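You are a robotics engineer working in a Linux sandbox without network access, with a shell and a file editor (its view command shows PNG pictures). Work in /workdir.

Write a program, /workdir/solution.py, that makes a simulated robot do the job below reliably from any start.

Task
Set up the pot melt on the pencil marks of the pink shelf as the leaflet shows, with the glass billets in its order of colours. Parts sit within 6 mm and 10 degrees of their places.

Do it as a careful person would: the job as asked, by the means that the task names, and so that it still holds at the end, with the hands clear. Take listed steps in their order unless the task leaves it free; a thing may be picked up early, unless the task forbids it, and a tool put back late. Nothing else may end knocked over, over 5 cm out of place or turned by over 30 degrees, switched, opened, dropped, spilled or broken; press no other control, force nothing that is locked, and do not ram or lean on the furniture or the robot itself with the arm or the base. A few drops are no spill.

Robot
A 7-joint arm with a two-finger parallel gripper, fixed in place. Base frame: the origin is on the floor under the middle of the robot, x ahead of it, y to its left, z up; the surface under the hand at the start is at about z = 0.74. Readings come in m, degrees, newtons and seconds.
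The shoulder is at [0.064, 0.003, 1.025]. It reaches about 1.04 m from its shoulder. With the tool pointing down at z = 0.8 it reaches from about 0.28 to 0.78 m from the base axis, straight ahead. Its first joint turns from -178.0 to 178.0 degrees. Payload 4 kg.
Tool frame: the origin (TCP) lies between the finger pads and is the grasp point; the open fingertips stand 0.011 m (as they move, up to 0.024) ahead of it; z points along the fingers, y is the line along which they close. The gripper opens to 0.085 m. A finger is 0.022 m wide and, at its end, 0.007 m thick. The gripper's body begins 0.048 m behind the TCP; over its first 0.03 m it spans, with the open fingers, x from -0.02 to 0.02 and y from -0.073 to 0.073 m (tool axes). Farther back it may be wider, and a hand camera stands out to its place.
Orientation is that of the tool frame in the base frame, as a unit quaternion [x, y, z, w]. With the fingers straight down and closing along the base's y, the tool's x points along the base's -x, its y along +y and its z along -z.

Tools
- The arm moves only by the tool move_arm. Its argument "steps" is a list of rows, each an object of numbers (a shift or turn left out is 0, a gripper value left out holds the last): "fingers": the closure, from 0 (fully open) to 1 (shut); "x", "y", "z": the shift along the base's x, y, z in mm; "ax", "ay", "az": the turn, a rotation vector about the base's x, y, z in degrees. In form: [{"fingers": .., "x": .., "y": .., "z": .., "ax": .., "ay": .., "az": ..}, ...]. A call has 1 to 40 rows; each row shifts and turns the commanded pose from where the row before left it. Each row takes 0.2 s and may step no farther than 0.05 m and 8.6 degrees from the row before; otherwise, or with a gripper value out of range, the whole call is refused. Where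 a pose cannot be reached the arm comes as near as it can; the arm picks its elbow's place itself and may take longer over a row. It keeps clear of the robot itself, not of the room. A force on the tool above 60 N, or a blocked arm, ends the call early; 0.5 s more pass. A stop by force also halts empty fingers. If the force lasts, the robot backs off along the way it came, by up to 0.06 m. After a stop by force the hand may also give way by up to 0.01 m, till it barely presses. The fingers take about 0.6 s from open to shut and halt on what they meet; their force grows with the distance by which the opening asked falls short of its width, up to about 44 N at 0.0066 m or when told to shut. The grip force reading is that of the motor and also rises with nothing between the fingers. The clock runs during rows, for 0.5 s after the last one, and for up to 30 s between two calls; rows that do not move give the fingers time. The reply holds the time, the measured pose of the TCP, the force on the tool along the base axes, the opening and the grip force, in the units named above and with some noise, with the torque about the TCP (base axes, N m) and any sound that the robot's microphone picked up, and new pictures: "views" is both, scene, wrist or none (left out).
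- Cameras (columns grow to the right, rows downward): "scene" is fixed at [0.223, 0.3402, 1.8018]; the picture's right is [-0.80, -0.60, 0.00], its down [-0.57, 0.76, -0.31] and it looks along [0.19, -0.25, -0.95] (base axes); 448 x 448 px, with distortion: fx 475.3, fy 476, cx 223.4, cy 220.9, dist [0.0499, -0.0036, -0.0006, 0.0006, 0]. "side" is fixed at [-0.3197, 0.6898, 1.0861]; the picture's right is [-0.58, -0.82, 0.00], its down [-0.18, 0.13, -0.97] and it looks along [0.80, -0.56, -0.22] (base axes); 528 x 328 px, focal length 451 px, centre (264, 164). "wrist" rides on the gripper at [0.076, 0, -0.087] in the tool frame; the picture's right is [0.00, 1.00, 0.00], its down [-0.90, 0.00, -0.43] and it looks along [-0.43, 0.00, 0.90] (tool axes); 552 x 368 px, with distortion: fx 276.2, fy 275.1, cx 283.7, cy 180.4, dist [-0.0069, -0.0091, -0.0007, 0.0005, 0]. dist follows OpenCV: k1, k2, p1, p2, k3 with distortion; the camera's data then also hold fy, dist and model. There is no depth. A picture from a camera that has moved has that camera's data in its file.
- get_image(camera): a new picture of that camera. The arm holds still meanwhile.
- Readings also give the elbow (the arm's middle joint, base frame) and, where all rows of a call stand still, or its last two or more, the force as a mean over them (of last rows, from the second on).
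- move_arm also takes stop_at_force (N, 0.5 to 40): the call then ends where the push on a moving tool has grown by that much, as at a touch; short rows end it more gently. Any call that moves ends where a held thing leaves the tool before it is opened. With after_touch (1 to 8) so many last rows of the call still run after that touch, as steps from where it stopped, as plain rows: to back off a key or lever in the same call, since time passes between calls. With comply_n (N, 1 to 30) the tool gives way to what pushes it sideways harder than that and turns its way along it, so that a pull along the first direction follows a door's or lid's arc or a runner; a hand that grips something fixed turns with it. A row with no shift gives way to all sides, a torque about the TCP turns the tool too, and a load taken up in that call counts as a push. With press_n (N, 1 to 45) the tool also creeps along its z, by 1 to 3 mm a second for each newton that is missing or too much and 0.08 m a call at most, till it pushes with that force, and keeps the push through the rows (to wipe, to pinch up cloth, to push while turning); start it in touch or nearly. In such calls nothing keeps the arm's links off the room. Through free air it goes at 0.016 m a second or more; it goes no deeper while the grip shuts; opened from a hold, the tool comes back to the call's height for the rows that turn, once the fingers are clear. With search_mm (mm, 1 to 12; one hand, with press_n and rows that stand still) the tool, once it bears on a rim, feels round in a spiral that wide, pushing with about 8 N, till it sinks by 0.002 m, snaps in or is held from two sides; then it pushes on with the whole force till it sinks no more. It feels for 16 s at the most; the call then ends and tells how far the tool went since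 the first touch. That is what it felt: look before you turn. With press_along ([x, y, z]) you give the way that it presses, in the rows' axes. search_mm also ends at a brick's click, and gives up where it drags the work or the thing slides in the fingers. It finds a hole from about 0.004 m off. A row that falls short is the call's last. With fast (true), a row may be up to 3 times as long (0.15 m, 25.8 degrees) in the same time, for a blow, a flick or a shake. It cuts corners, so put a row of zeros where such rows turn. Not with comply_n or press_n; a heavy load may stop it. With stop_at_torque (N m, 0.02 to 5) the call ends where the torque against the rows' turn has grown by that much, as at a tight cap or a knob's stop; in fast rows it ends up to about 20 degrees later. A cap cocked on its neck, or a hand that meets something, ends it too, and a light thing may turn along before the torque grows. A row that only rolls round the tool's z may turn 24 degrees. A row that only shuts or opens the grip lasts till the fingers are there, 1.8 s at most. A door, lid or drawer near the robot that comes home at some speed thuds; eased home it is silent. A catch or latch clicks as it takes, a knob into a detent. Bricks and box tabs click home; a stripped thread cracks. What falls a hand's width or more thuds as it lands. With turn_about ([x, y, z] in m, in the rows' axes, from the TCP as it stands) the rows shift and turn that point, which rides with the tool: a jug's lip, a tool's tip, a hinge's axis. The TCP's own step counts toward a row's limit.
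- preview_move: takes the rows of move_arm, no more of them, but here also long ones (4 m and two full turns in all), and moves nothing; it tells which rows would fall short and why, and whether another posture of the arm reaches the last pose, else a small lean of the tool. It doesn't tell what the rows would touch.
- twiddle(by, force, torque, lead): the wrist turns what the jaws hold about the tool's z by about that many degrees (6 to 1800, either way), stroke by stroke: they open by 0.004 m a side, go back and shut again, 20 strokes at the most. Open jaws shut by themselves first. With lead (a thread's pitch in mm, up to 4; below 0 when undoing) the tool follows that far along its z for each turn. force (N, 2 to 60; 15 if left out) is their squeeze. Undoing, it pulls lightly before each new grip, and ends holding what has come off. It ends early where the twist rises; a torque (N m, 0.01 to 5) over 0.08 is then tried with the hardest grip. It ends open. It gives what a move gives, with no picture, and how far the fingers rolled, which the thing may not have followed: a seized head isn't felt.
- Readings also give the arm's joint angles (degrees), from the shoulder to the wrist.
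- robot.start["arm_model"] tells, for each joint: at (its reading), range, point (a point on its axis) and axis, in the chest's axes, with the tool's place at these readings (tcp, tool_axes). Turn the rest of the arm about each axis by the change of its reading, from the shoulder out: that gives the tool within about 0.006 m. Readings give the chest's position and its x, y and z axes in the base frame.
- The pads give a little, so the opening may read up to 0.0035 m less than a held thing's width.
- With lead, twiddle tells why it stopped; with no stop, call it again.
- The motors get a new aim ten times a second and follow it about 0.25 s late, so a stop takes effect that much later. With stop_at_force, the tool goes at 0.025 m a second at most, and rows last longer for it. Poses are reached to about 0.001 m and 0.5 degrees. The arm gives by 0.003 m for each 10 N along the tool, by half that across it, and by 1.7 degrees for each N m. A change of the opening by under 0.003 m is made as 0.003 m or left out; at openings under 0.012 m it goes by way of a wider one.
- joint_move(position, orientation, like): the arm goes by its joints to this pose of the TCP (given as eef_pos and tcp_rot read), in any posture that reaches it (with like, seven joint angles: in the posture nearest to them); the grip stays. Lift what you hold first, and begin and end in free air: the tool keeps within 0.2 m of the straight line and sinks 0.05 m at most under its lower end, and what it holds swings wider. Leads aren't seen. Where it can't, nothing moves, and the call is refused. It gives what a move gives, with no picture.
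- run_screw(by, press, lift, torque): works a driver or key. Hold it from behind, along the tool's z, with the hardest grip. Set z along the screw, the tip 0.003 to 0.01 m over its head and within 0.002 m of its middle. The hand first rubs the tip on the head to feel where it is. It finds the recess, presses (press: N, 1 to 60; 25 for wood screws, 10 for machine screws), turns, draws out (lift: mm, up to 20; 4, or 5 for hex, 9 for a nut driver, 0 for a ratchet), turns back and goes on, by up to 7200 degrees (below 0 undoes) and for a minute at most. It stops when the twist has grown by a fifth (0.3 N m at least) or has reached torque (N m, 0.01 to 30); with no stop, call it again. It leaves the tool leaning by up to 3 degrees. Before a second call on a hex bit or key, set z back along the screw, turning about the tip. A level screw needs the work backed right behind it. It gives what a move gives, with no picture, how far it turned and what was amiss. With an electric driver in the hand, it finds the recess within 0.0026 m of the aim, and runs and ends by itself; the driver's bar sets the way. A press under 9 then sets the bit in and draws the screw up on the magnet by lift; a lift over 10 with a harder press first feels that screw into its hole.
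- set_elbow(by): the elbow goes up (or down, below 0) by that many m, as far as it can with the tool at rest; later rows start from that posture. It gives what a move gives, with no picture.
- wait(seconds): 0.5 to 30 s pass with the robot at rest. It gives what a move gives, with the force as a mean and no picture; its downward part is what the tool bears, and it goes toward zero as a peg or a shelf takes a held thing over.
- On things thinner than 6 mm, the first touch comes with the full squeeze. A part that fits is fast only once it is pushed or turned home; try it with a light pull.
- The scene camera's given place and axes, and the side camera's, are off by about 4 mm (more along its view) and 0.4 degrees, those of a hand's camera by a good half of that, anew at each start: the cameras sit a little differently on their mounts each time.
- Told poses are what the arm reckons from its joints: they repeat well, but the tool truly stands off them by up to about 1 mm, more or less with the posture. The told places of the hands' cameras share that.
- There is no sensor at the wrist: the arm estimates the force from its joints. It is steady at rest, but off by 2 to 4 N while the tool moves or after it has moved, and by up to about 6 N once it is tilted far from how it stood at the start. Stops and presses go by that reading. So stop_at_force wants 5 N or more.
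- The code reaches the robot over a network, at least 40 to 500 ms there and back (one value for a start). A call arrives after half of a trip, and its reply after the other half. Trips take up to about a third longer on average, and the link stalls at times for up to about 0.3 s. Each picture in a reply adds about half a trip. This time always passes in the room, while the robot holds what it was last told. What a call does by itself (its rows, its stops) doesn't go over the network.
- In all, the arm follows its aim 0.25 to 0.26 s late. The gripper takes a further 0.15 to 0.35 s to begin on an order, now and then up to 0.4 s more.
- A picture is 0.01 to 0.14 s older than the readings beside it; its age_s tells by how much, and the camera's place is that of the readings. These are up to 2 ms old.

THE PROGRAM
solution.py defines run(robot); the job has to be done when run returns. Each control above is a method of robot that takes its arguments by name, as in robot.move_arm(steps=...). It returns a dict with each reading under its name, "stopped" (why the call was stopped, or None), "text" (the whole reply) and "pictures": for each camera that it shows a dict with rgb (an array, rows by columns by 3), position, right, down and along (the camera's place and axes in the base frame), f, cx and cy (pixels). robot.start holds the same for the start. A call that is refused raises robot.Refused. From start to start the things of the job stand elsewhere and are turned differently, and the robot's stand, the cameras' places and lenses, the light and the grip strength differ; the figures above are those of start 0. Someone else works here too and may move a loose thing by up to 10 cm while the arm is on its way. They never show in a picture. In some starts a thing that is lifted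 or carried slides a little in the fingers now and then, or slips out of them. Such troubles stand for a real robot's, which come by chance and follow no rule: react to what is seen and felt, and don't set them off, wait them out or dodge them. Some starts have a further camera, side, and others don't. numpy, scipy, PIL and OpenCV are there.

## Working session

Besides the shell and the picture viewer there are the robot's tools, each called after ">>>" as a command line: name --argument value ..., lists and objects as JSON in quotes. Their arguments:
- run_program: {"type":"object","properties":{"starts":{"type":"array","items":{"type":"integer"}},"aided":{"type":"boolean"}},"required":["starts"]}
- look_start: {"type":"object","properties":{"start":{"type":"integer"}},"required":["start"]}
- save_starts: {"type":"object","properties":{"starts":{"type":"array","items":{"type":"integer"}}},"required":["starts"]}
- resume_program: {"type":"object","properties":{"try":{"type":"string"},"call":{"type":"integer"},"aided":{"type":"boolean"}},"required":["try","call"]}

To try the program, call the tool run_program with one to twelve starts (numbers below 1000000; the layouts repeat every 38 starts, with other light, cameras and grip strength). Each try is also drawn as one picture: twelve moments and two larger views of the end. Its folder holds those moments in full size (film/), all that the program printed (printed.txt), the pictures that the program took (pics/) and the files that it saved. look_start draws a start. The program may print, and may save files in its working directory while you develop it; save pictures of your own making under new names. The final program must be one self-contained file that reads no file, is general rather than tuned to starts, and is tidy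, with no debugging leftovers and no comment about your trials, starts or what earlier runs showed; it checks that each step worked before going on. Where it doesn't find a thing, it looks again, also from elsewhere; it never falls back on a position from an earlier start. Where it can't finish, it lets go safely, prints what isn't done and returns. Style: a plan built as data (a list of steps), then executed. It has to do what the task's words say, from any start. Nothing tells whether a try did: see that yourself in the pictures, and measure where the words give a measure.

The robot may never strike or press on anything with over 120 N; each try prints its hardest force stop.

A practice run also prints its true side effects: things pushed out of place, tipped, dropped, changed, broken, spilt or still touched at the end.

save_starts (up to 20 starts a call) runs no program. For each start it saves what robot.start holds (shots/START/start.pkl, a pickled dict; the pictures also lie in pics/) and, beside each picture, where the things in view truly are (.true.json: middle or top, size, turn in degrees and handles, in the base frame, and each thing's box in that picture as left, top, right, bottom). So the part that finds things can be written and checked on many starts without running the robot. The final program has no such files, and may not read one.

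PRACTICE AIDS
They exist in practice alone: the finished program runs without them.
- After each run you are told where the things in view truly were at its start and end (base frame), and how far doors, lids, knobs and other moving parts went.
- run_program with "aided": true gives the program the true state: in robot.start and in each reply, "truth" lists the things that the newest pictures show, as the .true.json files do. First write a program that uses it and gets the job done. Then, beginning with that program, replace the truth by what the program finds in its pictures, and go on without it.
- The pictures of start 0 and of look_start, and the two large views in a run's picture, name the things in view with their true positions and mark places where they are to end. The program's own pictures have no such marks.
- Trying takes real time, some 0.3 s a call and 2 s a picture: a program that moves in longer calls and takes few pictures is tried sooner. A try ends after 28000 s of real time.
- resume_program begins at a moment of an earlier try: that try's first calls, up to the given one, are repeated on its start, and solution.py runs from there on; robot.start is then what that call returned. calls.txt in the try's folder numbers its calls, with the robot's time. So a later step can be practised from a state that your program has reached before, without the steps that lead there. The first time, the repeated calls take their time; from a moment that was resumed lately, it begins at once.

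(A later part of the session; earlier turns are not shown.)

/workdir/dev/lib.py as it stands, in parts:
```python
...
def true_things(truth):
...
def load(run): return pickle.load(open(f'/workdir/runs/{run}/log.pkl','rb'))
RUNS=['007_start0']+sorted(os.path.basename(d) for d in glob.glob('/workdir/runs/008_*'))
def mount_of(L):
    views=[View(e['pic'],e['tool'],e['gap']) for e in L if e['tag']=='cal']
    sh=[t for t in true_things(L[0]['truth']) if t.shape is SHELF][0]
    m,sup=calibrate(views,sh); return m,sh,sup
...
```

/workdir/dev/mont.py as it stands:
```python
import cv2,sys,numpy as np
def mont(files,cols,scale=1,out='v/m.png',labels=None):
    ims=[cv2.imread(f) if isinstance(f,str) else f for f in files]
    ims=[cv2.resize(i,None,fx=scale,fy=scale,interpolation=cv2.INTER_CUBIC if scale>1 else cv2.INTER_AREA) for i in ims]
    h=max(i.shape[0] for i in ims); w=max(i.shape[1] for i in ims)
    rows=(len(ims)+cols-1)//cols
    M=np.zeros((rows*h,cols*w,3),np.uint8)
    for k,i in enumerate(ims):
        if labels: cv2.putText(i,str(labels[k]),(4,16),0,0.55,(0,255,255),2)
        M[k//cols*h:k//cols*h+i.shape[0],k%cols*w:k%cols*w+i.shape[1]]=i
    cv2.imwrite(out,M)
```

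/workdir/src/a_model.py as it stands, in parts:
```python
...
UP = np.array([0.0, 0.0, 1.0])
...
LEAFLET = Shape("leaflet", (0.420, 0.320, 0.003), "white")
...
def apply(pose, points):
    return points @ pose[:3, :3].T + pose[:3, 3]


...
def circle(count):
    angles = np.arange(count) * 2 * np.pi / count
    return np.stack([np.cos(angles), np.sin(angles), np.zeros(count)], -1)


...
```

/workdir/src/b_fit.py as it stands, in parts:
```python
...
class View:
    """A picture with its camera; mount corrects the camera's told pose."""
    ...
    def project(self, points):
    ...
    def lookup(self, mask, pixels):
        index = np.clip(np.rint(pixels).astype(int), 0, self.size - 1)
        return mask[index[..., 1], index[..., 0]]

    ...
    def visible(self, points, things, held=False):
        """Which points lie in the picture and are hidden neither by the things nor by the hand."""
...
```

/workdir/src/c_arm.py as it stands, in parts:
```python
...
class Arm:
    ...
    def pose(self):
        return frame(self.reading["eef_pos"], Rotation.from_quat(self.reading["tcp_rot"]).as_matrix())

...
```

```bash
cd /workdir && cat src/c_arm.py && cat src/d_aided.py && cat dev/lib.py
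```

```text
# ---------------------------------------------------------------- the arm

TOOL_DOWN = np.diag([1.0, -1.0, -1.0])


class Arm:
    """Moves the tool to poses, and knows which of them the elbow-up posture reaches."""

    def __init__(self, robot):
        self.robot, self.reading = robot, robot.start
        model = robot.start["arm_model"]
        points = np.array(model["point"])
        self.shoulder = np.r_[points[0, :2], points[1, 2]] + robot.start["chest position"]
        self.upper = np.linalg.norm(points[3] - points[1])
        self.fore = np.linalg.norm(points[5] - points[3])
        self.hand = np.linalg.norm(model["tcp"] - points[5])

    @property
    def pose(self):
        return frame(self.reading["eef_pos"], Rotation.from_quat(self.reading["tcp_rot"]).as_matrix())

    @property
    def gap(self):
        return self.reading["finger_gap"]

    def joints(self, pose):
        """Joint angles (2, 4, 5, 6 and 7) for a tool pose, or None out of reach."""
        offset = pose[:3, 3] - self.hand * pose[:3, 2] - self.shoulder
        length, a, b = np.linalg.norm(offset), self.upper, self.fore
        if not a - b < length < a + b:
            return None
        outward = unit(offset * (1, 1, 0))
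        lift = np.arccos(offset[2] / length) - np.arccos((a * a + length ** 2 - b * b) / (2 * a * length))
        elbow = np.arccos((length ** 2 - a * a - b * b) / (2 * a * b))
        forearm = outward * np.sin(lift + elbow) + UP * np.cos(lift + elbow)
        below = outward * np.cos(lift + elbow) - UP * np.sin(lift + elbow)
        x, y, z = pose[:3, :3].T
        return np.array([lift, elbow, np.arctan2(z @ np.cross(UP, outward), z @ below),
                         np.arccos(np.clip(z @ forearm, -1, 1)), np.arctan2(forearm @ y, forearm @ x)])

    def strain(self, pose):
        """0 for an easy pose, 1 at the end of what the joints should be asked for."""
        joints = self.joints(pose)
        if joints is None:
            return np.inf
        _, elbow, swivel, bend, roll = joints / DEG
        return max(0.0, (35 - elbow) / 21, (elbow - 130) / 11, (abs(swivel) - 60) / 30,
                   (25 - bend) / 13, (bend - 98) / 14, (abs(roll) - 100) / 55)

    def within_reach(self, pose):
        """The pose, shifted toward or away from the shoulder if the elbow needs that."""
        offset = pose[:3, 3] - self.hand * pose[:3, 2] - self.shoulder
        spans = [np.sqrt(max(self.upper ** 2 + self.fore ** 2 - offset[2] ** 2
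                             + 2 * self.upper * self.fore * np.cos(elbow * DEG), 0)) for elbow in (139, 17)]
        radius = np.hypot(*offset[:2])
        return moved(pose, unit(offset * (1, 1, 0)) * (np.clip(radius, *spans) - radius))

    def polar(self, pose):
        """A pose as bearing, radius, height, lean (outward, sideways) and roll."""
        offset = pose[:3, 3] - self.shoulder
        bearing = np.arctan2(offset[1], offset[0])
        axes = turn(-UP * bearing) @ pose[:3, :3]
        lean = unit(axes[:2, 2]) * np.arccos(np.clip(-axes[2, 2], -1, 1))
        x = turn((-lean[1], lean[0], 0)) @ axes[:, 0]
        return np.array([bearing, np.hypot(*offset[:2]), pose[2, 3], *lean, np.arctan2(x[1], x[0])])

    def from_polar(self, bearing, radius, height, outward=0.0, sideways=0.0, roll=0.0):
        about = turn(UP * bearing)
        return frame(self.shoulder * (1, 1, 0) + about @ (radius, 0, height),
                     about @ turn((sideways, -outward, 0)) @ turn(UP * roll) @ TOOL_DOWN)

    def route(self, goal, height, radius):
        """Poses that rise to a height, swing round inside a radius and come down at the goal."""
        ends = [self.polar(self.pose), self.polar(goal)]
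        raised = [np.r_[e[:2], max(e[2], height), e[3:]] for e in ends]
        inside = [np.r_[e[0], min(e[1], radius), e[2:]] for e in raised]
        corners = [ends[0], raised[0], inside[0], inside[1], raised[1], ends[1]]
        poses = []
        for a, b in zip(corners, corners[1:]):
            change = np.abs(b - a) / (0.04 / max(a[1], b[1]), 0.04, 0.04, 0.13, 0.13, 0.13)
            count = int(np.ceil(np.linalg.norm(change) - 1e-6))
            poses += [self.within_reach(self.from_polar(*(a + (b - a) * (k + 1) / count))) for k in range(count)]
        return poses[:-1] + [goal]

    def rows(self, poses, stride):
        rows, last = [], self.pose
        for pose in poses:
            shift, angles = pose[:3, 3] - last[:3, 3], turn_vector(pose @ np.linalg.inv(last)) / DEG
            count = int(np.ceil(max(np.linalg.norm(shift) / stride, np.linalg.norm(angles) / 8.4, 1e-6)))
            values = np.r_[shift * 1000, angles] / count
            rows += [dict(zip(("x", "y", "z", "ax", "ay", "az"), map(float, values)))] * count
            last = pose
        return rows

    def send(self, rows, **options):
        """Run the rows; False if they were stopped."""
        for first in range(0, len(rows), 40):
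            self.reading = self.robot.move_arm(steps=rows[first:first + 40], **options)
            if self.reading["stopped"]:
                return False
        return True

    def can_follow(self, poses):
        rows = self.rows(poses[(len(poses) - 1) % 3::3], 1.0)
        return True

    def follow(self, poses, gap=None):
        rows = self.rows(poses, 0.049)
        if gap is not None:
            rows[0] = dict(rows[0], fingers=1 - gap / FULL_GAP)
        if not self.send(rows + [{}]):
            raise Setback("the move was stopped: " + self.reading["stopped"])
        off, angle = apart(self.pose, poses[-1])
        if off > 0.008 or angle > 3 * DEG:
            raise Setback("the arm fell short of its goal")

    def settle(self, goal):
        """Go straight to a pose nearby, and take out what is left over."""
        for _ in range(3):
            off, angle = apart(self.pose, goal)
            if off < 0.0005 and angle < 0.35 * DEG:
                break
            self.follow([goal])

    def feel(self, goal, stride, force=6):
        """Go straight to a pose, but stop at a touch; True if nothing was touched."""
        return self.send(self.rows([goal], stride), stop_at_force=force)

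    def grip(self, gap):
        self.send([{"fingers": float(np.clip(1 - gap / FULL_GAP, 0, 1))}])

    def unwind(self, pose):
        """Take the elbow-up posture, high above the table."""
        lift, elbow, _, bend, _ = self.joints(pose) / DEG
        like = [self.polar(pose)[0] / DEG, lift, 0, elbow, 0, bend, 0]
        self.reading = self.robot.joint_move(
            position=pose[:3, 3].tolist(), like=[float(q) for q in like],
            orientation=Rotation.from_matrix(pose[:3, :3]).as_quat().tolist())

    def picture(self, camera="wrist"):
        return self.robot.get_image(camera=camera)["pictures"][camera]


# ---------------------------------------------------------------- choosing grips

@dataclass
class Grip:
    tool: np.ndarray          # the tool's pose at the part
    width: float              # of the part between the pads
    gap: float                # the opening on the way down
    cost: float
    hold: np.ndarray          # the part's pose in the tool frame once the pads have squared it


def grip_sites(thing):
    """Places to pinch: (point, closing direction, width, cost)."""
    shape, pose = thing.shape, thing.pose
    if shape.wall:
        for direction in circle(24) @ pose[:3, :3].T:
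            point = pose[:3, 3] + direction * (shape.half[0] - shape.wall / 2)
            yield point, direction, shape.wall, 0.0
        return
    length = int(np.argmax(shape.size))
    spare = shape.half[length] - 0.012
    offsets = [0.0] if abs(pose[2, length]) > 0.7 else spare * np.array([0, 0.25, -0.25, 0.5, -0.5, 0.8, -0.8])
    for axis in range(3):
        if axis != length and abs(pose[2, axis]) < 0.72:
            for offset in offsets:
                yield pose[:3, 3] + pose[:3, length] * offset, pose[:3, axis], shape.size[axis], abs(offset) * 60


def grips(thing, pitches):
    """Ways to take a thing, leaning about the closing line (pitch) or a little across it (roll)."""
    shape = thing.shape
    height = half_height(shape, thing.pose)
    rolls = (0,) if shape.wall else (0, 5, -5, 10, -10)
    for point, across, width, cost in grip_sites(thing):
        down = unit(across * across[2] - UP)
        rise = np.min(shape.half / np.maximum(np.abs(down @ thing.pose[:3, :3]), 1e-6))
        depth = min(shape.grip_depth, 2 * min(rise, height) - 0.002)
        middle = point - down * (rise - depth / 2)
        for sign, pitch, roll in itertools.product((1, -1), pitches, rolls):
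            z = turn(across * pitch * DEG) @ down
            square = np.stack([np.cross(sign * across, z), sign * across, z], 1)
            position = middle + z * (depth / 2 - tip_reach(width))
            corner = depth / 2 * np.cos(pitch * DEG) + PAD_HALF_WIDTH * abs(np.sin(pitch * DEG))
            position -= down * max(corner - depth / 2, 0)
            lean = turn(np.cross(across, down) * roll * DEG)
            lift = UP * (width / 2 + 0.012) * abs(np.sin(roll * DEG)) * (depth > 2 * height - 0.005)
            tool = frame(middle + lean @ (position - middle) + lift, lean @ square)
            hold = np.linalg.inv(frame(position + lift, square)) @ thing.pose
            yield Grip(tool, width, 0.0, cost + abs(pitch) / 12 + abs(roll) / 2, hold)


import pickle
NAMES={'marked melt shelf':SHELF,'steel melt ring':RING,'fibre liner':LINER,'square shelf prop':PROP,'bridge bar':BAR,'four-well crucible':CRUCIBLE,'pot melt leaflet':LEAFLET,**{c+' glass billet':s for c,s in BILLETS.items()}}
def true_things(truth):
    out=[]
    for t in truth:
        if t['name'] not in NAMES: continue
        s=NAMES[t['name']]; R=turn(UP*t['yaw']*DEG)
        if s is LEAFLET: R=R@turn((np.pi/2-LEAFLET_LEAN,0,0))
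        th=Thing(s,frame(t['centre'],R)); th.tilt=t['tilt']; out.append(th)
    return out

class Job:
    def __init__(self,robot):
        self.robot=robot; self.arm=Arm(robot); self.things=[]; self.held=None; self.log=[]
        self.sync(robot.start['truth'])
    def sync(self,truth):
        new=true_things(truth)
        for s in set(t.shape for t in new):
            a=[t for t in self.things if t.shape is s]; b=[t for t in new if t.shape is s]
            used=set()
            if a:
                C=np.array([[apart(x.pose,y.pose)[0] for y in b] for x in a])
                for i,j in zip(*linear_sum_assignment(C)):
                    if C[i,j]>0.004 and a[i] is not self.held: print('  MOVED',s.name,a[i].pose[:3,3].round(3),b[j].pose[:3,3].round(3),'tilt',b[j].tilt,'t',self.arm.reading['time_s'])
                    if a[i] is not self.held:
                        a[i].pose=min((b[j].pose@q for q in (symmetries(s) if s not in (LEAFLET,SHELF) else [np.eye(4)])),key=lambda p:apart(p,a[i].pose)[1]); a[i].tilt=b[j].tilt
                    else: self.held_true=b[j]
                    used.add(j)
            self.things+=[t for j,t in enumerate(b) if j not in used]
    def look(self,tag,camera='wrist'):
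        r=self.robot.get_image(camera=camera)
        self.sync(r['truth'])
        self.log.append(dict(tag=tag,camera=camera,pic=r['pictures'][camera],truth=r['truth'],tool=self.arm.pose,gap=self.arm.gap,held=self.held.shape.name if self.held else None,t=self.arm.reading['time_s']))
    def others(self,*but): return [t for t in self.things if t not in but]
    def travel(self,goal,gap=None):
        pts=hand_points(round(max(self.arm.gap,gap or 0),2))
        if self.held: pts=np.r_[pts,apply(self.hold,surface(self.held.shape))]
        obst=self.others(self.held)
        need=min(0.015,clearance(apply(self.arm.pose,pts),obst)-0.001,clearance(apply(goal,pts),obst)-0.001)
        for height in (0.0,0.87,0.9,0.93,0.96,1.0,1.08):
            for radius in (1,0.55,0.42):
                poses=self.arm.route(goal,height,radius)
                if all(clearance(apply(p,pts),obst)>need for p in poses):
                    print('   travel',height,radius,len(poses),round(max(self.arm.strain(p) for p in poses),2),end=' ')
                    self.arm.follow(poses,gap); print(self.arm.reading['joint angles'],np.round(self.arm.joints(goal)/DEG)); return
        raise Setback('no route')
    def room(self,tool,gap,obst):
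        pts=apply(tool,hand_points(round(gap,3)))
        if pts[:,2].min()<TABLE_Z+0.001: return -1
        return clearance(np.r_[pts,pts[::3]+UP*0.03],obst,0.012)
    def choose(self,thing,goals):
        obst=self.others(thing); best=None
        pit=(0,) if thing.shape.wall else (0,5,-5,10,-10,15,-15,20,-20,25,-25,30,-30,35,-35,40,-40)
        for g in sorted(grips(thing,pit),key=lambda g:g.cost):
            if best and g.cost>=best[0]: break
            s=max(self.arm.strain(g.tool),self.arm.strain(self.arm.within_reach(moved(g.tool,UP*0.05))))
            if s>1: continue
            opts=[]
            for margin in (0.018,0.012,0.008,0.005):
                r=self.room(g.tool,g.width+margin,obst)
                opts.append((min(r,margin/2),margin))
                if r>=margin/2: break
            r,margin=max(opts)
            if r<0.002: continue
            g.gap=g.width+margin
            cost=g.cost+2*s+max(0,0.007-r)*600
            inv=np.linalg.inv(g.hold)
            for goal in goals:
                tool=goal@inv
                if tool[2,2]>-0.4: continue
                s2=max(self.arm.strain(tool),self.arm.strain(moved(tool,UP*0.06)))
                if s2>1 or (best and cost+2*s2>=best[0]): continue
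                r2=self.room(tool,g.width+0.008,obst)
                if r2<0.001: continue
                c=cost+2*s2+max(0,0.005-r2)*800
                if not best or c<best[0]: best=(c,g,goal,r,r2)
        return best
    def target(self,step):
        if step.socket:
            base=step.socket.part.pose
            base=min((base@s for s in symmetries(step.socket.shape)),key=lambda p:apart(p,self.shelf.pose)[1])
            off=np.array(step.place)-step.socket.place+UP*(step.shape.half[2]-step.socket.shape.half[2])
            return base@frame(off)
        return self.shelf.pose@frame(np.array(step.place)+UP*(SHELF.half[2]+step.shape.half[2]))
    def do(self,step,plan):
        arm=self.arm
        used=[s.part for s in plan if s is not step]
        thing=min((t for t in self.things if t.shape is step.shape and t not in used),key=lambda t:np.hypot(*t.pose[:2,3]))
        if thing.tilt>10: raise RuntimeError('tilted')
        goals=lambda:[self.target(step)@s for s in symmetries(step.shape)]
        best=self.choose(thing,goals())
        if not best: raise RuntimeError('no grip')
        c,g,goal,r,r2=best
        print(step.label,'t',arm.reading['time_s'],'cost',round(c,2),'room',round(r,4),round(r2,4),'gap',g.gap,np.round(arm.polar(g.tool)[3:]/DEG))
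        before=thing.pose.copy()
        self.travel(arm.within_reach(moved(g.tool,-g.tool[:3,2]*0.12)),g.gap)
        self.look('far '+step.shape.name)
        if apart(before,thing.pose)[0]>0.003: raise Setback('moved')
        arm.follow([arm.within_reach(moved(g.tool,UP*(step.shape.grip_depth+0.02)))])
        arm.settle(moved(g.tool,UP*(step.shape.grip_depth+0.008)))
        self.look('near '+step.shape.name)
        if apart(before,thing.pose)[0]>0.003: raise Setback('moved')
        if not arm.feel(g.tool,0.005): raise Setback('touch')
        arm.grip(0); 
        print('   grip',arm.gap,arm.reading['grasp_force'],arm.reading['contact_force'],((arm.pose-g.tool)[:3,3]*1000).round(1))
        self.look('shut '+step.shape.name)
        self.held=thing; self.hold=np.linalg.inv(arm.pose)@thing.pose
        if not step.shape.wall: self.hold=frame(self.hold[:3,3]*(1,0,1),g.hold[:3,:3])
        def report(tag):
            h=local(arm.pose,self.held_true.pose[:3,3])
            print('   ',tag,'inhand',((h-self.hold[:3,3])*1000).round(1),'tilt',self.held_true.tilt,'gap',arm.gap,arm.reading['contact_force'])
            if self.held_true.tilt<3 and np.linalg.norm(h-self.hold[:3,3])<0.02: self.hold[:3,3]=h
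        arm.follow([arm.within_reach(moved(arm.pose,UP*0.02)),arm.within_reach(moved(arm.pose,UP*0.065))])
        tool=lambda:goal@np.linalg.inv(self.hold)
        entry=0.0 if not step.socket else (WELL_DEPTH if step.socket.shape.wells else RING.size[2])
        self.travel(moved(tool(),UP*(entry+0.035)))
        self.look('hover '+step.shape.name); report('hover')
        arm.settle(moved(tool(),UP*(entry+0.005)))
        self.look('low '+step.shape.name); report('low')
        arm.settle(moved(tool(),UP*(entry+0.004)))
        free=arm.feel(moved(tool(),-UP*0.004),0.002)
        print('   down free',free,((arm.pose-tool())[:3,3]*1000).round(1),arm.reading['contact_force'])
        arm.grip(g.width+0.008)
        thing.pose=arm.pose@self.hold; self.held=None
        arm.follow([moved(arm.pose,UP*0.03),arm.within_reach(moved(arm.pose,UP*0.1))])
        self.look('after '+step.shape.name)
        d,a=misfit(step.shape,thing.pose,self.target(step))
        print('   result',((thing.pose-self.target(step))[:3,3]*1000).round(1),round(a/DEG,1),thing.tilt)
        if d>0.005: raise Setback('off')
        step.part=thing
    def execute(self):
        arm=self.arm
        b=arm.polar(arm.pose)
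        arm.follow([arm.from_polar(b[0],0.42,1.1,0,0,b[5])])
        arm.unwind(arm.from_polar(b[0],0.42,1.1))
        self.look('scene','scene')
        self.shelf=[t for t in self.things if t.shape is SHELF][0]
        b=arm.polar(self.shelf.pose)
        for db in (-50,-25,0,25,50):
            arm.follow(arm.route(arm.from_polar(b[0]+db*DEG,0.5,1.13,0,0,(90 if db<=0 else 90)*DEG),0,1)); self.look('survey')
        for db in (40,0,-40):
            arm.follow(arm.route(arm.from_polar(b[0]+db*DEG,0.6,1.12,20*DEG,0,0),0,1)); self.look('survey2')
        for roll,z in ((-100,0.93),(0,0.90),(100,0.93)):
            self.travel(arm.within_reach(arm.from_polar(b[0],b[1],z,0,0,roll*DEG))); self.look('cal')
        L=[t for t in self.things if t.shape is LEAFLET]
        if L:
            spot=apply(L[0].pose,np.array([0.10,-0.11,0])); p=arm.polar(frame(spot))
            for roll in (135,):
                tool=arm.from_polar(p[0],p[1],spot[2],25*DEG,0,roll*DEG); tool=moved(tool,-tool[:3,2]*0.13)
                self.travel(arm.within_reach(tool)); self.look('leaflet')
        plan=build_plan(['teal','white','red','yellow'])
        for step in plan:
            for attempt in range(3):
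                try:
                    self.do(step,plan); break
                except Setback as e:
                    print('SETBACK',e,arm.reading['text'].replace('\n',' | '))
                    self.held=None
                    arm.grip(min(arm.gap+0.015,0.085))
                    arm.follow([arm.within_reach(moved(arm.pose,UP*0.12))]); self.look('setback'); self.look('setback','scene')
        self.travel(arm.within_reach(arm.from_polar(b[0],b[1],1.0))); self.look('end')

def run(robot):
    job=Job(robot)
    try: job.execute()
    except Exception:
        import traceback; traceback.print_exc(file=__import__('sys').stdout)
    finally:
        pickle.dump(job.log,open('log.pkl','wb')); print('end'+'\n'*1+' '*1500)
import sys,pickle,glob,time; sys.path.insert(0,'/workdir/dev')
import numpy as np
np.set_printoptions(precision=2,suppress=True,linewidth=170)
import os
for f in ('a_model','b_fit','b_find','c_arm'):
    if os.path.exists(f'/workdir/src/{f}.py'): exec(compile(open(f'/workdir/src/{f}.py').read(),f,'exec'))
from mont import mont
NAMES={'marked melt shelf':SHELF,'steel melt ring':RING,'fibre liner':LINER,'square shelf prop':PROP,'bridge bar':BAR,'four-well crucible':CRUCIBLE,'pot melt leaflet':LEAFLET,**{c+' glass billet':s for c,s in BILLETS.items()}}
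def true_things(truth):
    out=[]
    for t in truth:
        if t['name'] not in NAMES: continue
        s=NAMES[t['name']]; R=turn(UP*t['yaw']*DEG)
        if s is LEAFLET: R=R@turn((np.pi/2-LEAFLET_LEAN,0,0))
        c=np.array(t['centre'])
        if s is RING and abs(c[2]-0.752)<0.0011: c[2]=0.7525
        if s is RING and abs(c[2]-0.766)<0.0011: c[2]=0.7665
        th=Thing(s,frame(c,R)); th.tilt=t['tilt']; out.append(th)
    return out
def load(run): return pickle.load(open(f'/workdir/runs/{run}/log.pkl','rb'))
RUNS=['007_start0']+sorted(os.path.basename(d) for d in glob.glob('/workdir/runs/008_*'))
def mount_of(L):
    views=[View(e['pic'],e['tool'],e['gap']) for e in L if e['tag']=='cal']
    sh=[t for t in true_things(L[0]['truth']) if t.shape is SHELF][0]
    m,sup=calibrate(views,sh); return m,sh,sup
def draw(view,things,held=None,scale=2,gamma=0.8,hand=True):
    im=(255*(np.clip(view.image[...,::-1],0,255)/255.)**gamma).astype(np.uint8)
    im=cv2.resize(im,None,fx=scale,fy=scale,interpolation=cv2.INTER_CUBIC)
    if hand:
        for c in cv2.findContours(view.hand,cv2.RETR_LIST,cv2.CHAIN_APPROX_NONE)[0]:
            cv2.polylines(im,[(c*scale).astype(np.int32)],True,(255,0,255),1)
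    for t in things:
        m=match(view,t,[o for o in things if o is not t],2,t is held)
        for p,o,w in zip(view.project(m.points),m.offset,m.weight):
            cv2.circle(im,tuple(np.rint((p+0.5)*scale-0.5).astype(int)),1,(0,0,255) if w==0 else (0,255,0) if abs(o)<1 else (0,255,255),-1)
    return im
```

```bash
cd /workdir && cat dev/mont.py dev/t1.py; ls v | head -50; ls shots/0 shots/0/pics; ls runs; cd dev && cat > t2.py <<'EOF'
from lib import *
ims=[]
for r in RUNS[:6]:
    L=load(r)
    e=[e for e in L if e['tag']=='survey2'][1]
    ims.append(cv2.resize(e['pic']['rgb'][...,::-1],None,fx=1.5,fy=1.5,interpolation=cv2.INTER_CUBIC))
rows=[np.hstack(ims[i:i+2]) for i in range(0,6,2)]
cv2.imwrite('../v/a.png',np.vstack(rows))
EOF
python t2.py
```

```text
import cv2,sys,numpy as np
def mont(files,cols,scale=1,out='v/m.png',labels=None):
    ims=[cv2.imread(f) if isinstance(f,str) else f for f in files]
    ims=[cv2.resize(i,None,fx=scale,fy=scale,interpolation=cv2.INTER_CUBIC if scale>1 else cv2.INTER_AREA) for i in ims]
    h=max(i.shape[0] for i in ims); w=max(i.shape[1] for i in ims)
    rows=(len(ims)+cols-1)//cols
    M=np.zeros((rows*h,cols*w,3),np.uint8)
    for k,i in enumerate(ims):
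        if labels: cv2.putText(i,str(labels[k]),(4,16),0,0.55,(0,255,255),2)
        M[k//cols*h:k//cols*h+i.shape[0],k%cols*w:k%cols*w+i.shape[1]]=i
    cv2.imwrite(out,M)
from lib import *
for run in RUNS:
    L=load(run); t0=time.time(); m,sh,sup=mount_of(L)
    tr=[t for t in true_things(L[0]['truth']) if t.shape is SHELF][0]
    out=[]
    for e in L:
        if e['tag']=='cal':
            v=View(e['pic'],e['tool'],e['gap'],m); p,mm=fit(v,sh,[],np.array([.02,.02,.02,0,0,.5])); out.append((p-sh.pose)[:3,3]*1000)
    print(run,m[:3,3]*1000,turn_vector(m)/DEG,round(sup,2),(sh.pose-tr.pose)[:3,3]*1000,np.array(out).ravel(),round(time.time()-t0,2))
L=load('008_start3'); m,sh,_=mount_of(L); ims=[]
for i in (7,10,22,82):
    e=L[i]; v=View(e['pic'],e['tool'],e['gap'],m); T=true_things(e['truth']); held=[t for t in T if t.shape.name==e['held']]
    ims.append(draw(v,T,held[0] if held else None,1.5))
mont(ims,2,1,'/workdir/v/m1.png')
m1.png
m2.png
m3.png
shots/0:
pics
start.pkl

shots/0/pics:
000_scene.json
000_scene.png
000_scene.true.json
000_side.json
000_side.png
000_side.true.json
000_wrist.json
000_wrist.png
000_wrist.true.json
002_start1
004_start0
005_start0
006_start0
007_start0
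008_start10
008_start14
008_start17
008_start2
008_start21
008_start23
008_start3
008_start5
```

View /workdir/v/a.png

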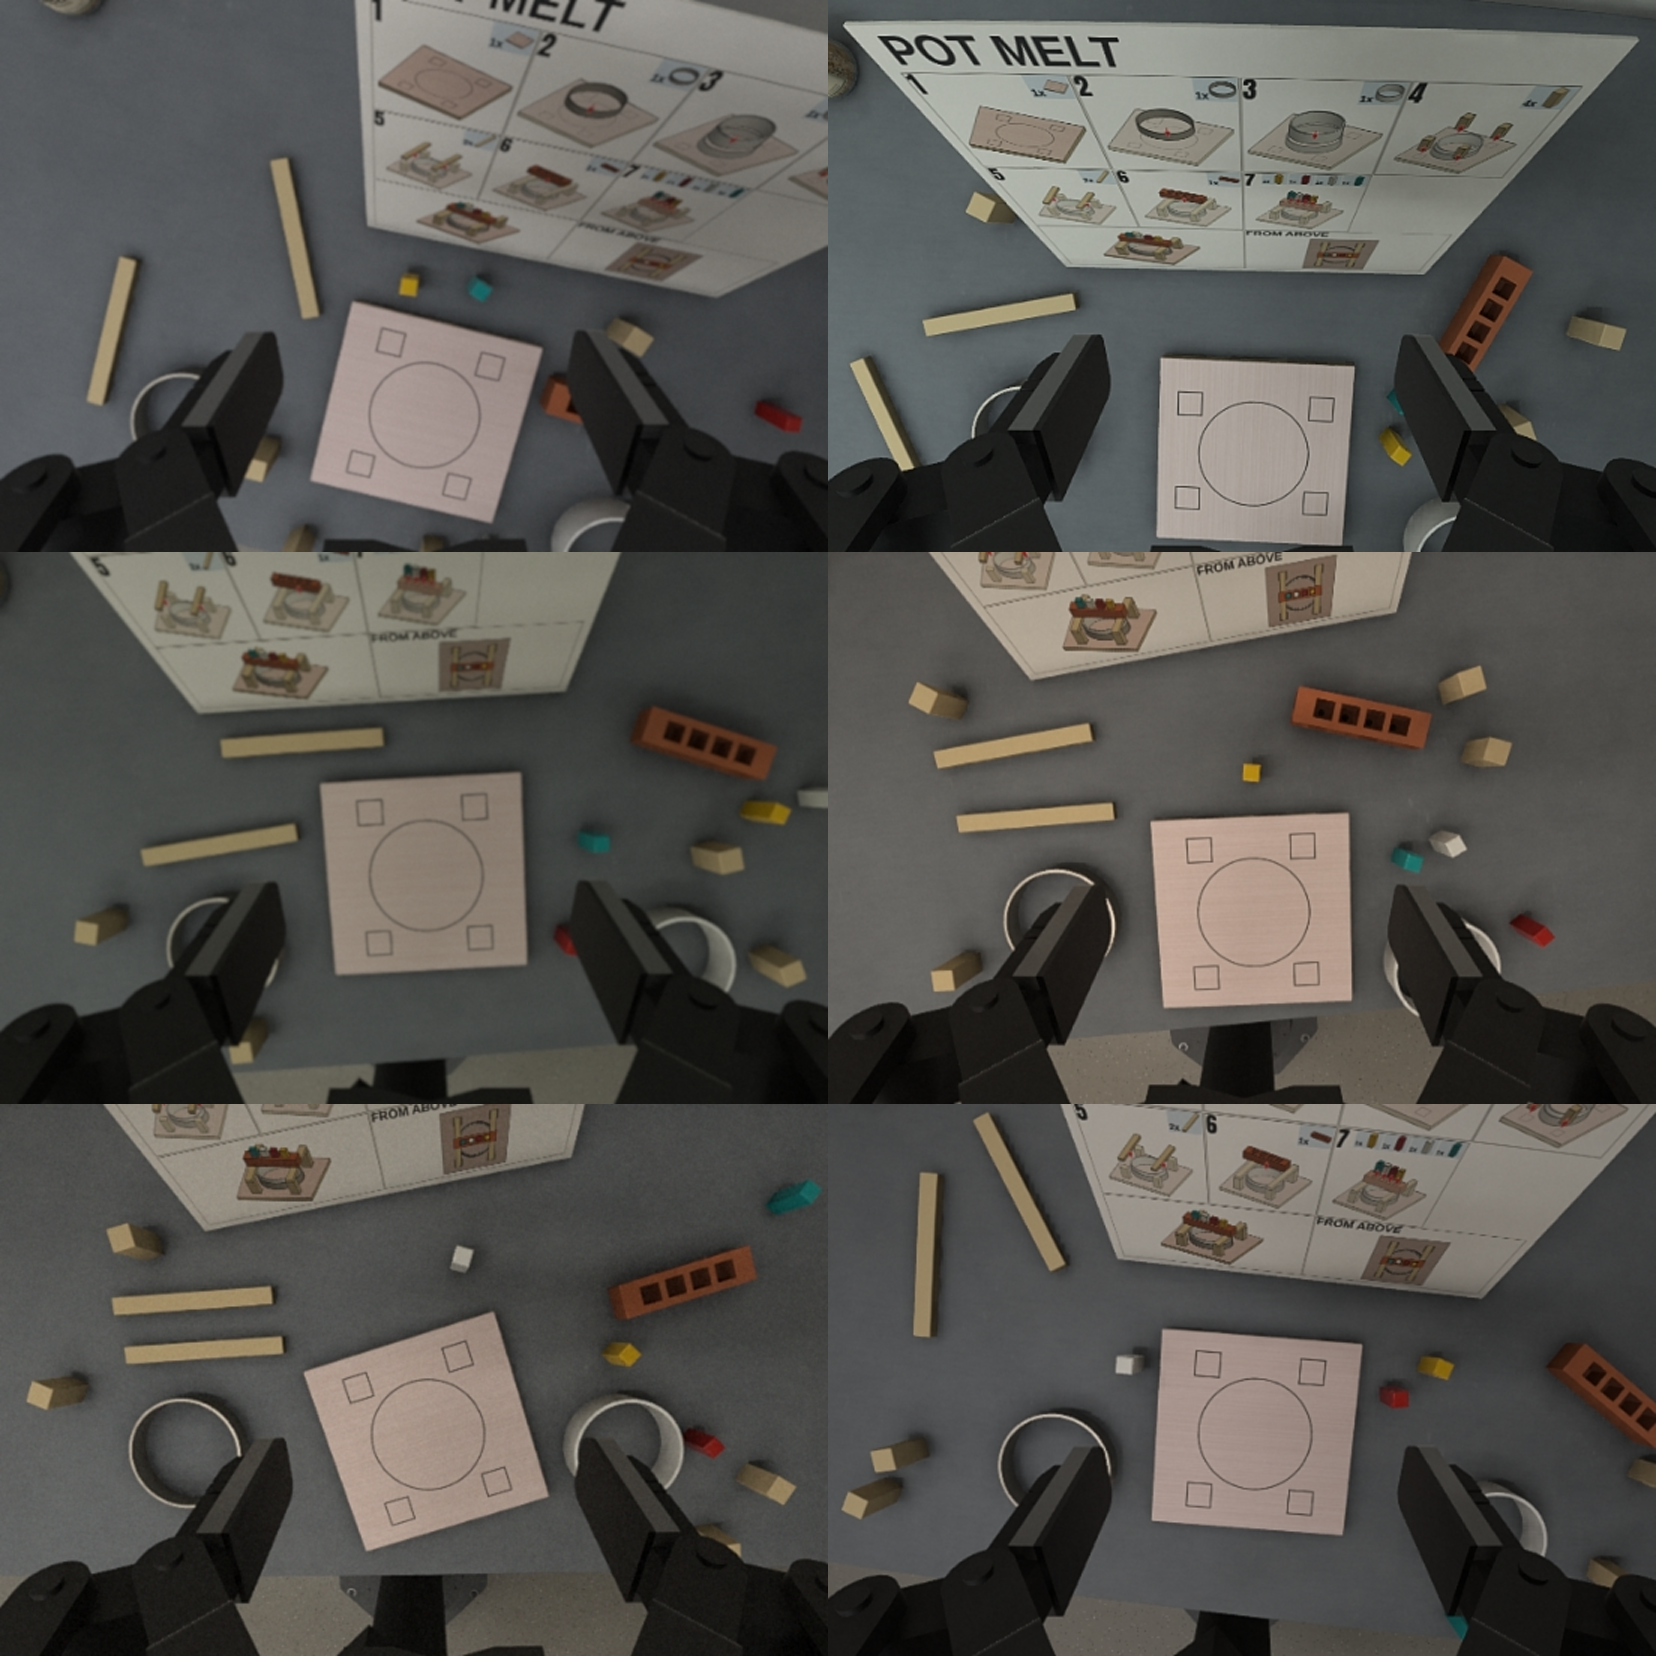

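```bash
cd /workdir/dev && cat > t3.py <<'EOF'
from lib import *
import matplotlib; 
EOF
python t3.py; cat > t3.py <<'EOF'
from lib import *
rng=np.random.default_rng(0)
def face_pts(shape):
    h=shape.half
    if shape.wall:
        c=circle(60)
        return {'rim':c*(h[0]-shape.wall/2)+UP*h[2],'wall':np.r_[c*h[0],c*(h[0]-shape.wall)]}
    out={'top':[],'side':[]}
    for ax in range(3):
        for s in (-1,1):
            p=rng.uniform(-1,1,(40,3))*np.maximum(h-0.004,0.001); p[:,ax]=s*h[ax]
            if shape.wells and ax==2: p[:,1]=np.sign(p[:,1])*0.015
            out['top' if ax==2 else 'side'].append(p)
    return {k:np.vstack(v) for k,v in out.items()}
data={}
for run in RUNS:
    L=load(run); m,sh,sup=mount_of(L)
    for e in L:
        if e['camera']!='wrist' or e['held'] or e['tag'].split()[0] in('shut','setback'): continue
        v=View(e['pic'],e['tool'],e['gap'],m); T=true_things(e['truth'])
        for t in T:
            if t.tilt>2: continue
            for k,p in face_pts(t.shape).items():
                if t.shape is LEAFLET and k=='side': continue
                P=apply(t.pose,p); ok=v.visible(P,T)
                if ok.any():
                    c=v.lookup(v.image,v.project(P[ok]))
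                    data.setdefault((run,t.shape.name,k),[]).append(c)
        c=sh.pose[:3,3]; P=np.c_[c[0]+rng.uniform(-.15,.15,300),c[1]+rng.uniform(-.35,.35,300),np.full(300,0.74)]
        P=P[np.hypot(*P[:,:2].T)>0.4]
        ok=v.visible(P,T)
        if ok.any(): data.setdefault((run,'table','top'),[]).append(v.lookup(v.image,v.project(P[ok])))
data={k:np.vstack(v) for k,v in data.items()}
pickle.dump(data,open('col.pkl','wb'))
def f(c): 
    l=np.log(c+4); return np.c_[l[:,0]-l[:,1],l[:,2]-l[:,1],l.mean(1)]
for n,k in sorted(set(k[1:] for k in data)):
    print(n,k)
    for run in RUNS:
        if (run,n,k) not in data: continue
        ref=np.median(f(data[run,'shelf','top']),0)
        x=f(data[run,n,k])-(ref if n!='shelf' or k!='top' else 0)
        q=np.percentile(x,[5,50,95],0)
        if run in RUNS[:1] or True: print('   ',run[9:].ljust(3),'u',q[:,0],'v',q[:,1],'l',q[:,2])
EOF
python t3.py > col.txt; grep -A9 -E "^(table top|shelf top|leaflet top|prop side|prop top|white billet top|white billet side)" col.txt
```

```text
leaflet top
    0   u [-0.09 -0.08  0.03] v [-0.21 -0.01  0.  ] l [-0.72 -0.1   0.11]
    10  u [-0.09 -0.08  0.03] v [-0.17 -0.01 -0.  ] l [-0.75 -0.07  0.13]
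    14  u [-0.09 -0.09  0.02] v [-0.19 -0.01  0.01] l [-0.69  0.06  0.19]
    17  u [-0.09 -0.08  0.04] v [-0.24 -0.01  0.01] l [-0.73 -0.05  0.13]
    2   u [-0.09 -0.08  0.04] v [-0.08 -0.01  0.  ] l [-0.63 -0.07  0.08]
    21  u [-0.09 -0.08  0.03] v [-0.1  -0.01  0.  ] l [-0.57 -0.08  0.08]
    23  u [-0.09 -0.08  0.03] v [-0.09 -0.    0.01] l [-0.54 -0.04  0.14]
    3   u [-0.09 -0.08  0.04] v [-0.18 -0.01  0.  ] l [-0.81 -0.1   0.08]
    5   u [-0.08 -0.08  0.04] v [-0.18 -0.    0.  ] l [-0.79  0.04  0.16]
prop side
    0   u [-0.02  0.03  0.09] v [-0.3  -0.24 -0.11] l [-1.28 -0.7  -0.29]
    10  u [-0.03  0.03  0.09] v [-0.3  -0.24 -0.12] l [-1.38 -0.81 -0.32]
    14  u [-0.02  0.03  0.09] v [-0.32 -0.24 -0.11] l [-1.36 -0.76 -0.25]
    17  u [-0.03  0.04  0.1 ] v [-0.3  -0.24 -0.08] l [-1.25 -0.79 -0.37]
    2   u [-0.03  0.03  0.1 ] v [-0.31 -0.24 -0.1 ] l [-1.25 -0.76 -0.32]
    21  u [-0.02  0.04  0.11] v [-0.31 -0.25 -0.13] l [-1.48 -0.87 -0.4 ]
    23  u [-0.05  0.03  0.1 ] v [-0.3  -0.23 -0.08] l [-1.28 -0.77 -0.29]
    3   u [-0.01  0.03  0.09] v [-0.29 -0.23 -0.13] l [-1.29 -0.74 -0.3 ]
    5   u [-0.03  0.04  0.11] v [-0.3  -0.24 -0.09] l [-1.41 -0.76 -0.25]
prop top
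    0   u [0.   0.01 0.02] v [-0.24 -0.23 -0.21] l [-0.5  -0.12  0.05]
    10  u [0.   0.01 0.02] v [-0.25 -0.23 -0.21] l [-0.61 -0.18  0.04]
    14  u [-0.    0.01  0.02] v [-0.24 -0.22 -0.2 ] l [-0.46 -0.12  0.09]
    17  u [0.   0.01 0.02] v [-0.24 -0.23 -0.21] l [-0.54 -0.13  0.02]
    2   u [-0.    0.01  0.03] v [-0.25 -0.23 -0.21] l [-0.55 -0.13  0.04]
    21  u [-0.    0.02  0.02] v [-0.24 -0.23 -0.21] l [-0.62 -0.2   0.02]
    23  u [-0.    0.01  0.02] v [-0.24 -0.23 -0.2 ] l [-0.55 -0.14  0.03]
    3   u [0.   0.01 0.02] v [-0.24 -0.23 -0.21] l [-0.46 -0.15  0.05]
    5   u [-0.    0.01  0.02] v [-0.24 -0.21 -0.19] l [-0.54 -0.09  0.04]
--
shelf top
    0   u [0.09 0.1  0.12] v [-0.06 -0.03 -0.02] l [4.28 4.94 5.11]
    10  u [0.05 0.06 0.08] v [-0.09 -0.05 -0.04] l [4.23 5.02 5.18]
    14  u [0.09 0.1  0.12] v [-0.13 -0.1  -0.09] l [4.01 4.79 4.96]
    17  u [0.14 0.15 0.17] v [-0.13 -0.1  -0.09] l [4.25 5.02 5.16]
    2   u [0.11 0.13 0.15] v [-0.11 -0.08 -0.07] l [4.26 4.93 5.12]
    21  u [0.11 0.12 0.15] v [-0.09 -0.05 -0.05] l [4.21 4.94 5.08]
    23  u [0.1  0.11 0.13] v [-0.13 -0.1  -0.09] l [4.49 5.12 5.28]
    3   u [0.12 0.12 0.15] v [-0.12 -0.09 -0.08] l [4.36 5.06 5.21]
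    5   u [0.1  0.11 0.14] v [-0.11 -0.08 -0.07] l [4.43 5.15 5.32]
--
table top
    0   u [-0.14 -0.13 -0.1 ] v [0.04 0.06 0.08] l [-0.98 -0.61 -0.34]
    10  u [-0.15 -0.14 -0.12] v [0.04 0.06 0.07] l [-0.99 -0.63 -0.35]
    14  u [-0.15 -0.14 -0.08] v [-0.    0.07  0.08] l [-0.89 -0.53 -0.33]
    17  u [-0.14 -0.12 -0.07] v [-0.03  0.06  0.07] l [-0.99 -0.55 -0.39]
    2   u [-0.14 -0.13 -0.07] v [-0.02  0.06  0.08] l [-0.95 -0.54 -0.38]
    21  u [-0.14 -0.13 -0.08] v [-0.    0.06  0.07] l [-0.94 -0.59 -0.37]
    23  u [-0.14 -0.13 -0.11] v [0.04 0.06 0.07] l [-0.88 -0.57 -0.35]
    3   u [-0.14 -0.13 -0.08] v [0.01 0.06 0.07] l [-0.92 -0.59 -0.39]
    5   u [-0.14 -0.13 -0.08] v [0.   0.06 0.07] l [-0.85 -0.56 -0.38]
--
white billet side
    0   u [-0.11 -0.09 -0.05] v [-0.05 -0.02  0.02] l [-0.88 -0.42 -0.16]
    10  u [-0.11 -0.1  -0.05] v [-0.06 -0.02  0.01] l [-1.11 -0.57 -0.13]
    14  u [-0.11 -0.1   0.17] v [-0.13 -0.01  0.02] l [-1.27 -0.34  0.02]
    17  u [-0.12 -0.09 -0.02] v [-0.05 -0.01  0.02] l [-0.93 -0.53 -0.22]
    2   u [-0.11 -0.1  -0.06] v [-0.06 -0.    0.02] l [-0.93 -0.31 -0.03]
    21  u [-0.11 -0.09 -0.01] v [-0.08 -0.01  0.02] l [-1.12 -0.5  -0.16]
    23  u [-0.1  -0.09  0.03] v [-0.05 -0.01  0.01] l [-0.92 -0.38 -0.06]
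    3   u [-0.11 -0.09  0.03] v [-0.07 -0.    0.02] l [-0.95 -0.46 -0.15]
    5   u [-0.11 -0.09 -0.04] v [-0.04 -0.02  0.02] l [-0.85 -0.44 -0.01]
white billet top
    0   u [-0.1  -0.1  -0.09] v [-0.02  0.    0.01] l [-0.4   0.1   0.26]
    10  u [-0.1  -0.09 -0.08] v [-0.03 -0.    0.05] l [-0.37  0.08  0.49]
    14  u [-0.11 -0.1  -0.09] v [-0.02 -0.01  0.01] l [-0.39 -0.    0.22]
    17  u [-0.1  -0.1  -0.09] v [-0.01  0.01  0.02] l [-0.17  0.13  0.21]
    2   u [-0.1  -0.09 -0.09] v [-0.01  0.    0.01] l [-0.08  0.14  0.3 ]
    21  u [-0.1  -0.09 -0.08] v [-0.01  0.    0.01] l [-0.38  0.19  0.3 ]
    23  u [-0.1  -0.09 -0.09] v [-0.01  0.    0.01] l [-0.22  0.07  0.21]
    3   u [-0.1  -0.09 -0.09] v [-0.01 -0.    0.01] l [-0.14  0.12  0.22]
    5   u [-0.1  -0.09 -0.08] v [-0.01  0.    0.01] l [-0.41  0.09  0.23]Traceback (most recent call last):
  File "/workdir/dev/t3.py", line 2, in <module>
    import matplotlib;
    ^^^^^^^^^^^^^^^^^
ModuleNotFoundError: No module named 'matplotlib'
```

```bash
cd /workdir/dev && cat > t4.py <<'EOF'
from lib import *
data=pickle.load(open('col.pkl','rb'))
def f(c): 
    l=np.log(c+4); return np.c_[l[:,0]-l[:,1],l[:,2]-l[:,1],l.mean(1)]
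for n,k in sorted(set(k[1:] for k in data)):
    X=[]
    for run in RUNS:
        if (run,n,k) not in data: continue
        ref=np.median(f(data[run,'table','top']),0)
        X.append(f(data[run,n,k])-ref)
    q=np.percentile(np.vstack(X),[2,10,50,90,98],0)
    print((n+' '+k).ljust(20),'u',q[:,0],'v',q[:,1],'l',q[:,2])
for run in RUNS: print(np.median(f(data[run,'table','top']),0),np.median(data[run,'table','top'],0))
ims=[]
for r in RUNS[:9]:
    L=load(r); ims.append(L[0]['pic']['rgb'][...,::-1].copy())
mont(ims,3,1.2,'../v/a.png')
EOF
python t4.py
```

```text
bridge bar side      u [0.06 0.09 0.14 0.18 0.22] v [-0.38 -0.34 -0.27 -0.17 -0.1 ] l [-0.91 -0.67 -0.12  0.34  0.52]
bridge bar top       u [0.12 0.13 0.14 0.16 0.17] v [-0.31 -0.3  -0.29 -0.27 -0.25] l [-0.08  0.23  0.49  0.61  0.67]
crucible side        u [0.16 0.37 0.56 0.64 0.67] v [-0.59 -0.54 -0.4  -0.21 -0.08] l [-1.37 -1.1  -0.6  -0.23  0.13]
crucible top         u [0.41 0.53 0.57 0.59 0.6 ] v [-0.48 -0.45 -0.4  -0.35 -0.23] l [-0.65 -0.4  -0.13  0.01  0.12]
fibre liner rim      u [0.02 0.03 0.04 0.06 0.1 ] v [-0.11 -0.07 -0.05 -0.04 -0.03] l [-0.26  0.22  0.59  0.77  0.84]
fibre liner wall     u [0.03 0.03 0.07 0.12 0.17] v [-0.15 -0.12 -0.08 -0.05 -0.04] l [-0.65 -0.36  0.02  0.39  0.56]
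leaflet top          u [0.04 0.04 0.05 0.16 0.33] v [-0.31 -0.15 -0.07 -0.06 -0.05] l [-0.31  0.03  0.53  0.68  0.74]
prop side            u [0.08 0.13 0.16 0.22 0.24] v [-0.38 -0.35 -0.3  -0.2  -0.12] l [-0.92 -0.63 -0.2   0.2   0.36]
prop top             u [0.12 0.13 0.14 0.15 0.16] v [-0.31 -0.3  -0.29 -0.27 -0.25] l [-0.07  0.17  0.44  0.59  0.66]
red billet side      u [0.17 0.39 0.95 1.37 1.54] v [-0.67 -0.19 -0.06 -0.01  0.  ] l [-1.57 -1.28 -0.83 -0.29 -0.12]
red billet top       u [0.82 1.11 1.3  1.4  1.48] v [-0.25 -0.21 -0.17 -0.12 -0.06] l [-0.96 -0.77 -0.55 -0.4  -0.26]
shelf side           u [0.07 0.1  0.13 0.17 0.2 ] v [-0.36 -0.32 -0.21 -0.07 -0.05] l [-0.98 -0.82 -0.29  0.27  0.58]
shelf top            u [0.11 0.12 0.13 0.15 0.16] v [-0.12 -0.08 -0.06 -0.05 -0.05] l [-0.42  0.07  0.57  0.71  0.77]
steel ring rim       u [0.04 0.05 0.07 0.12 0.16] v [-0.2  -0.15 -0.08 -0.06 -0.05] l [-0.72 -0.38  0.28  0.7   0.83]
steel ring wall      u [0.02 0.04 0.06 0.19 0.2 ] v [-0.18 -0.16 -0.09 -0.06 -0.03] l [-0.93 -0.67 -0.33  0.19  0.53]
table top            u [-0.01 -0.01  0.    0.02  0.08] v [-0.09 -0.02  0.    0.01  0.01] l [-0.55 -0.24  0.    0.17  0.33]
teal billet side     u [-1.56 -1.35 -0.76 -0.29 -0.1 ] v [-0.17 -0.06 -0.03 -0.01 -0.  ] l [-1.15 -0.9  -0.51 -0.14  0.01]
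teal billet top      u [-1.68 -1.39 -1.22 -0.95 -0.46] v [-0.05 -0.04 -0.03 -0.02 -0.02] l [-0.78 -0.38 -0.15  0.01  0.2 ]
white billet side    u [0.01 0.02 0.04 0.07 0.2 ] v [-0.16 -0.1  -0.07 -0.05 -0.04] l [-0.62 -0.26  0.13  0.42  0.56]
white billet top     u [0.02 0.03 0.04 0.04 0.05] v [-0.09 -0.07 -0.06 -0.05 -0.04] l [0.15 0.5  0.69 0.81 0.9 ]
yellow billet side   u [0.09 0.16 0.24 0.33 0.51] v [-2.32 -1.87 -1.14 -0.42 -0.19] l [-1.23 -0.87 -0.42  0.    0.15]
yellow billet top    u [0.17 0.23 0.25 0.27 0.27] v [-2.33 -1.93 -1.7  -1.25 -0.51] l [-0.46 -0.3  -0.05  0.17  0.53]
[-0.03  0.03  4.34] [70.23 72.34 74.58]
[-0.08  0.01  4.39] [72.52 78.55 79.79]
[-0.04 -0.04  4.26] [65.55 68.36 65.74]
[ 0.02 -0.04  4.46] [86.16 83.54 79.13]
[-0.   -0.02  4.4 ] [77.97 77.99 75.93]
[-0.01  0.01  4.34] [72.17 72.86 73.47]
[-0.02 -0.04  4.56] [91.01 93.16 89.12]
[-0.   -0.03  4.46] [83.31 83.53 81.13]
[-0.02 -0.02  4.59] [94.36 95.81 93.51]
```

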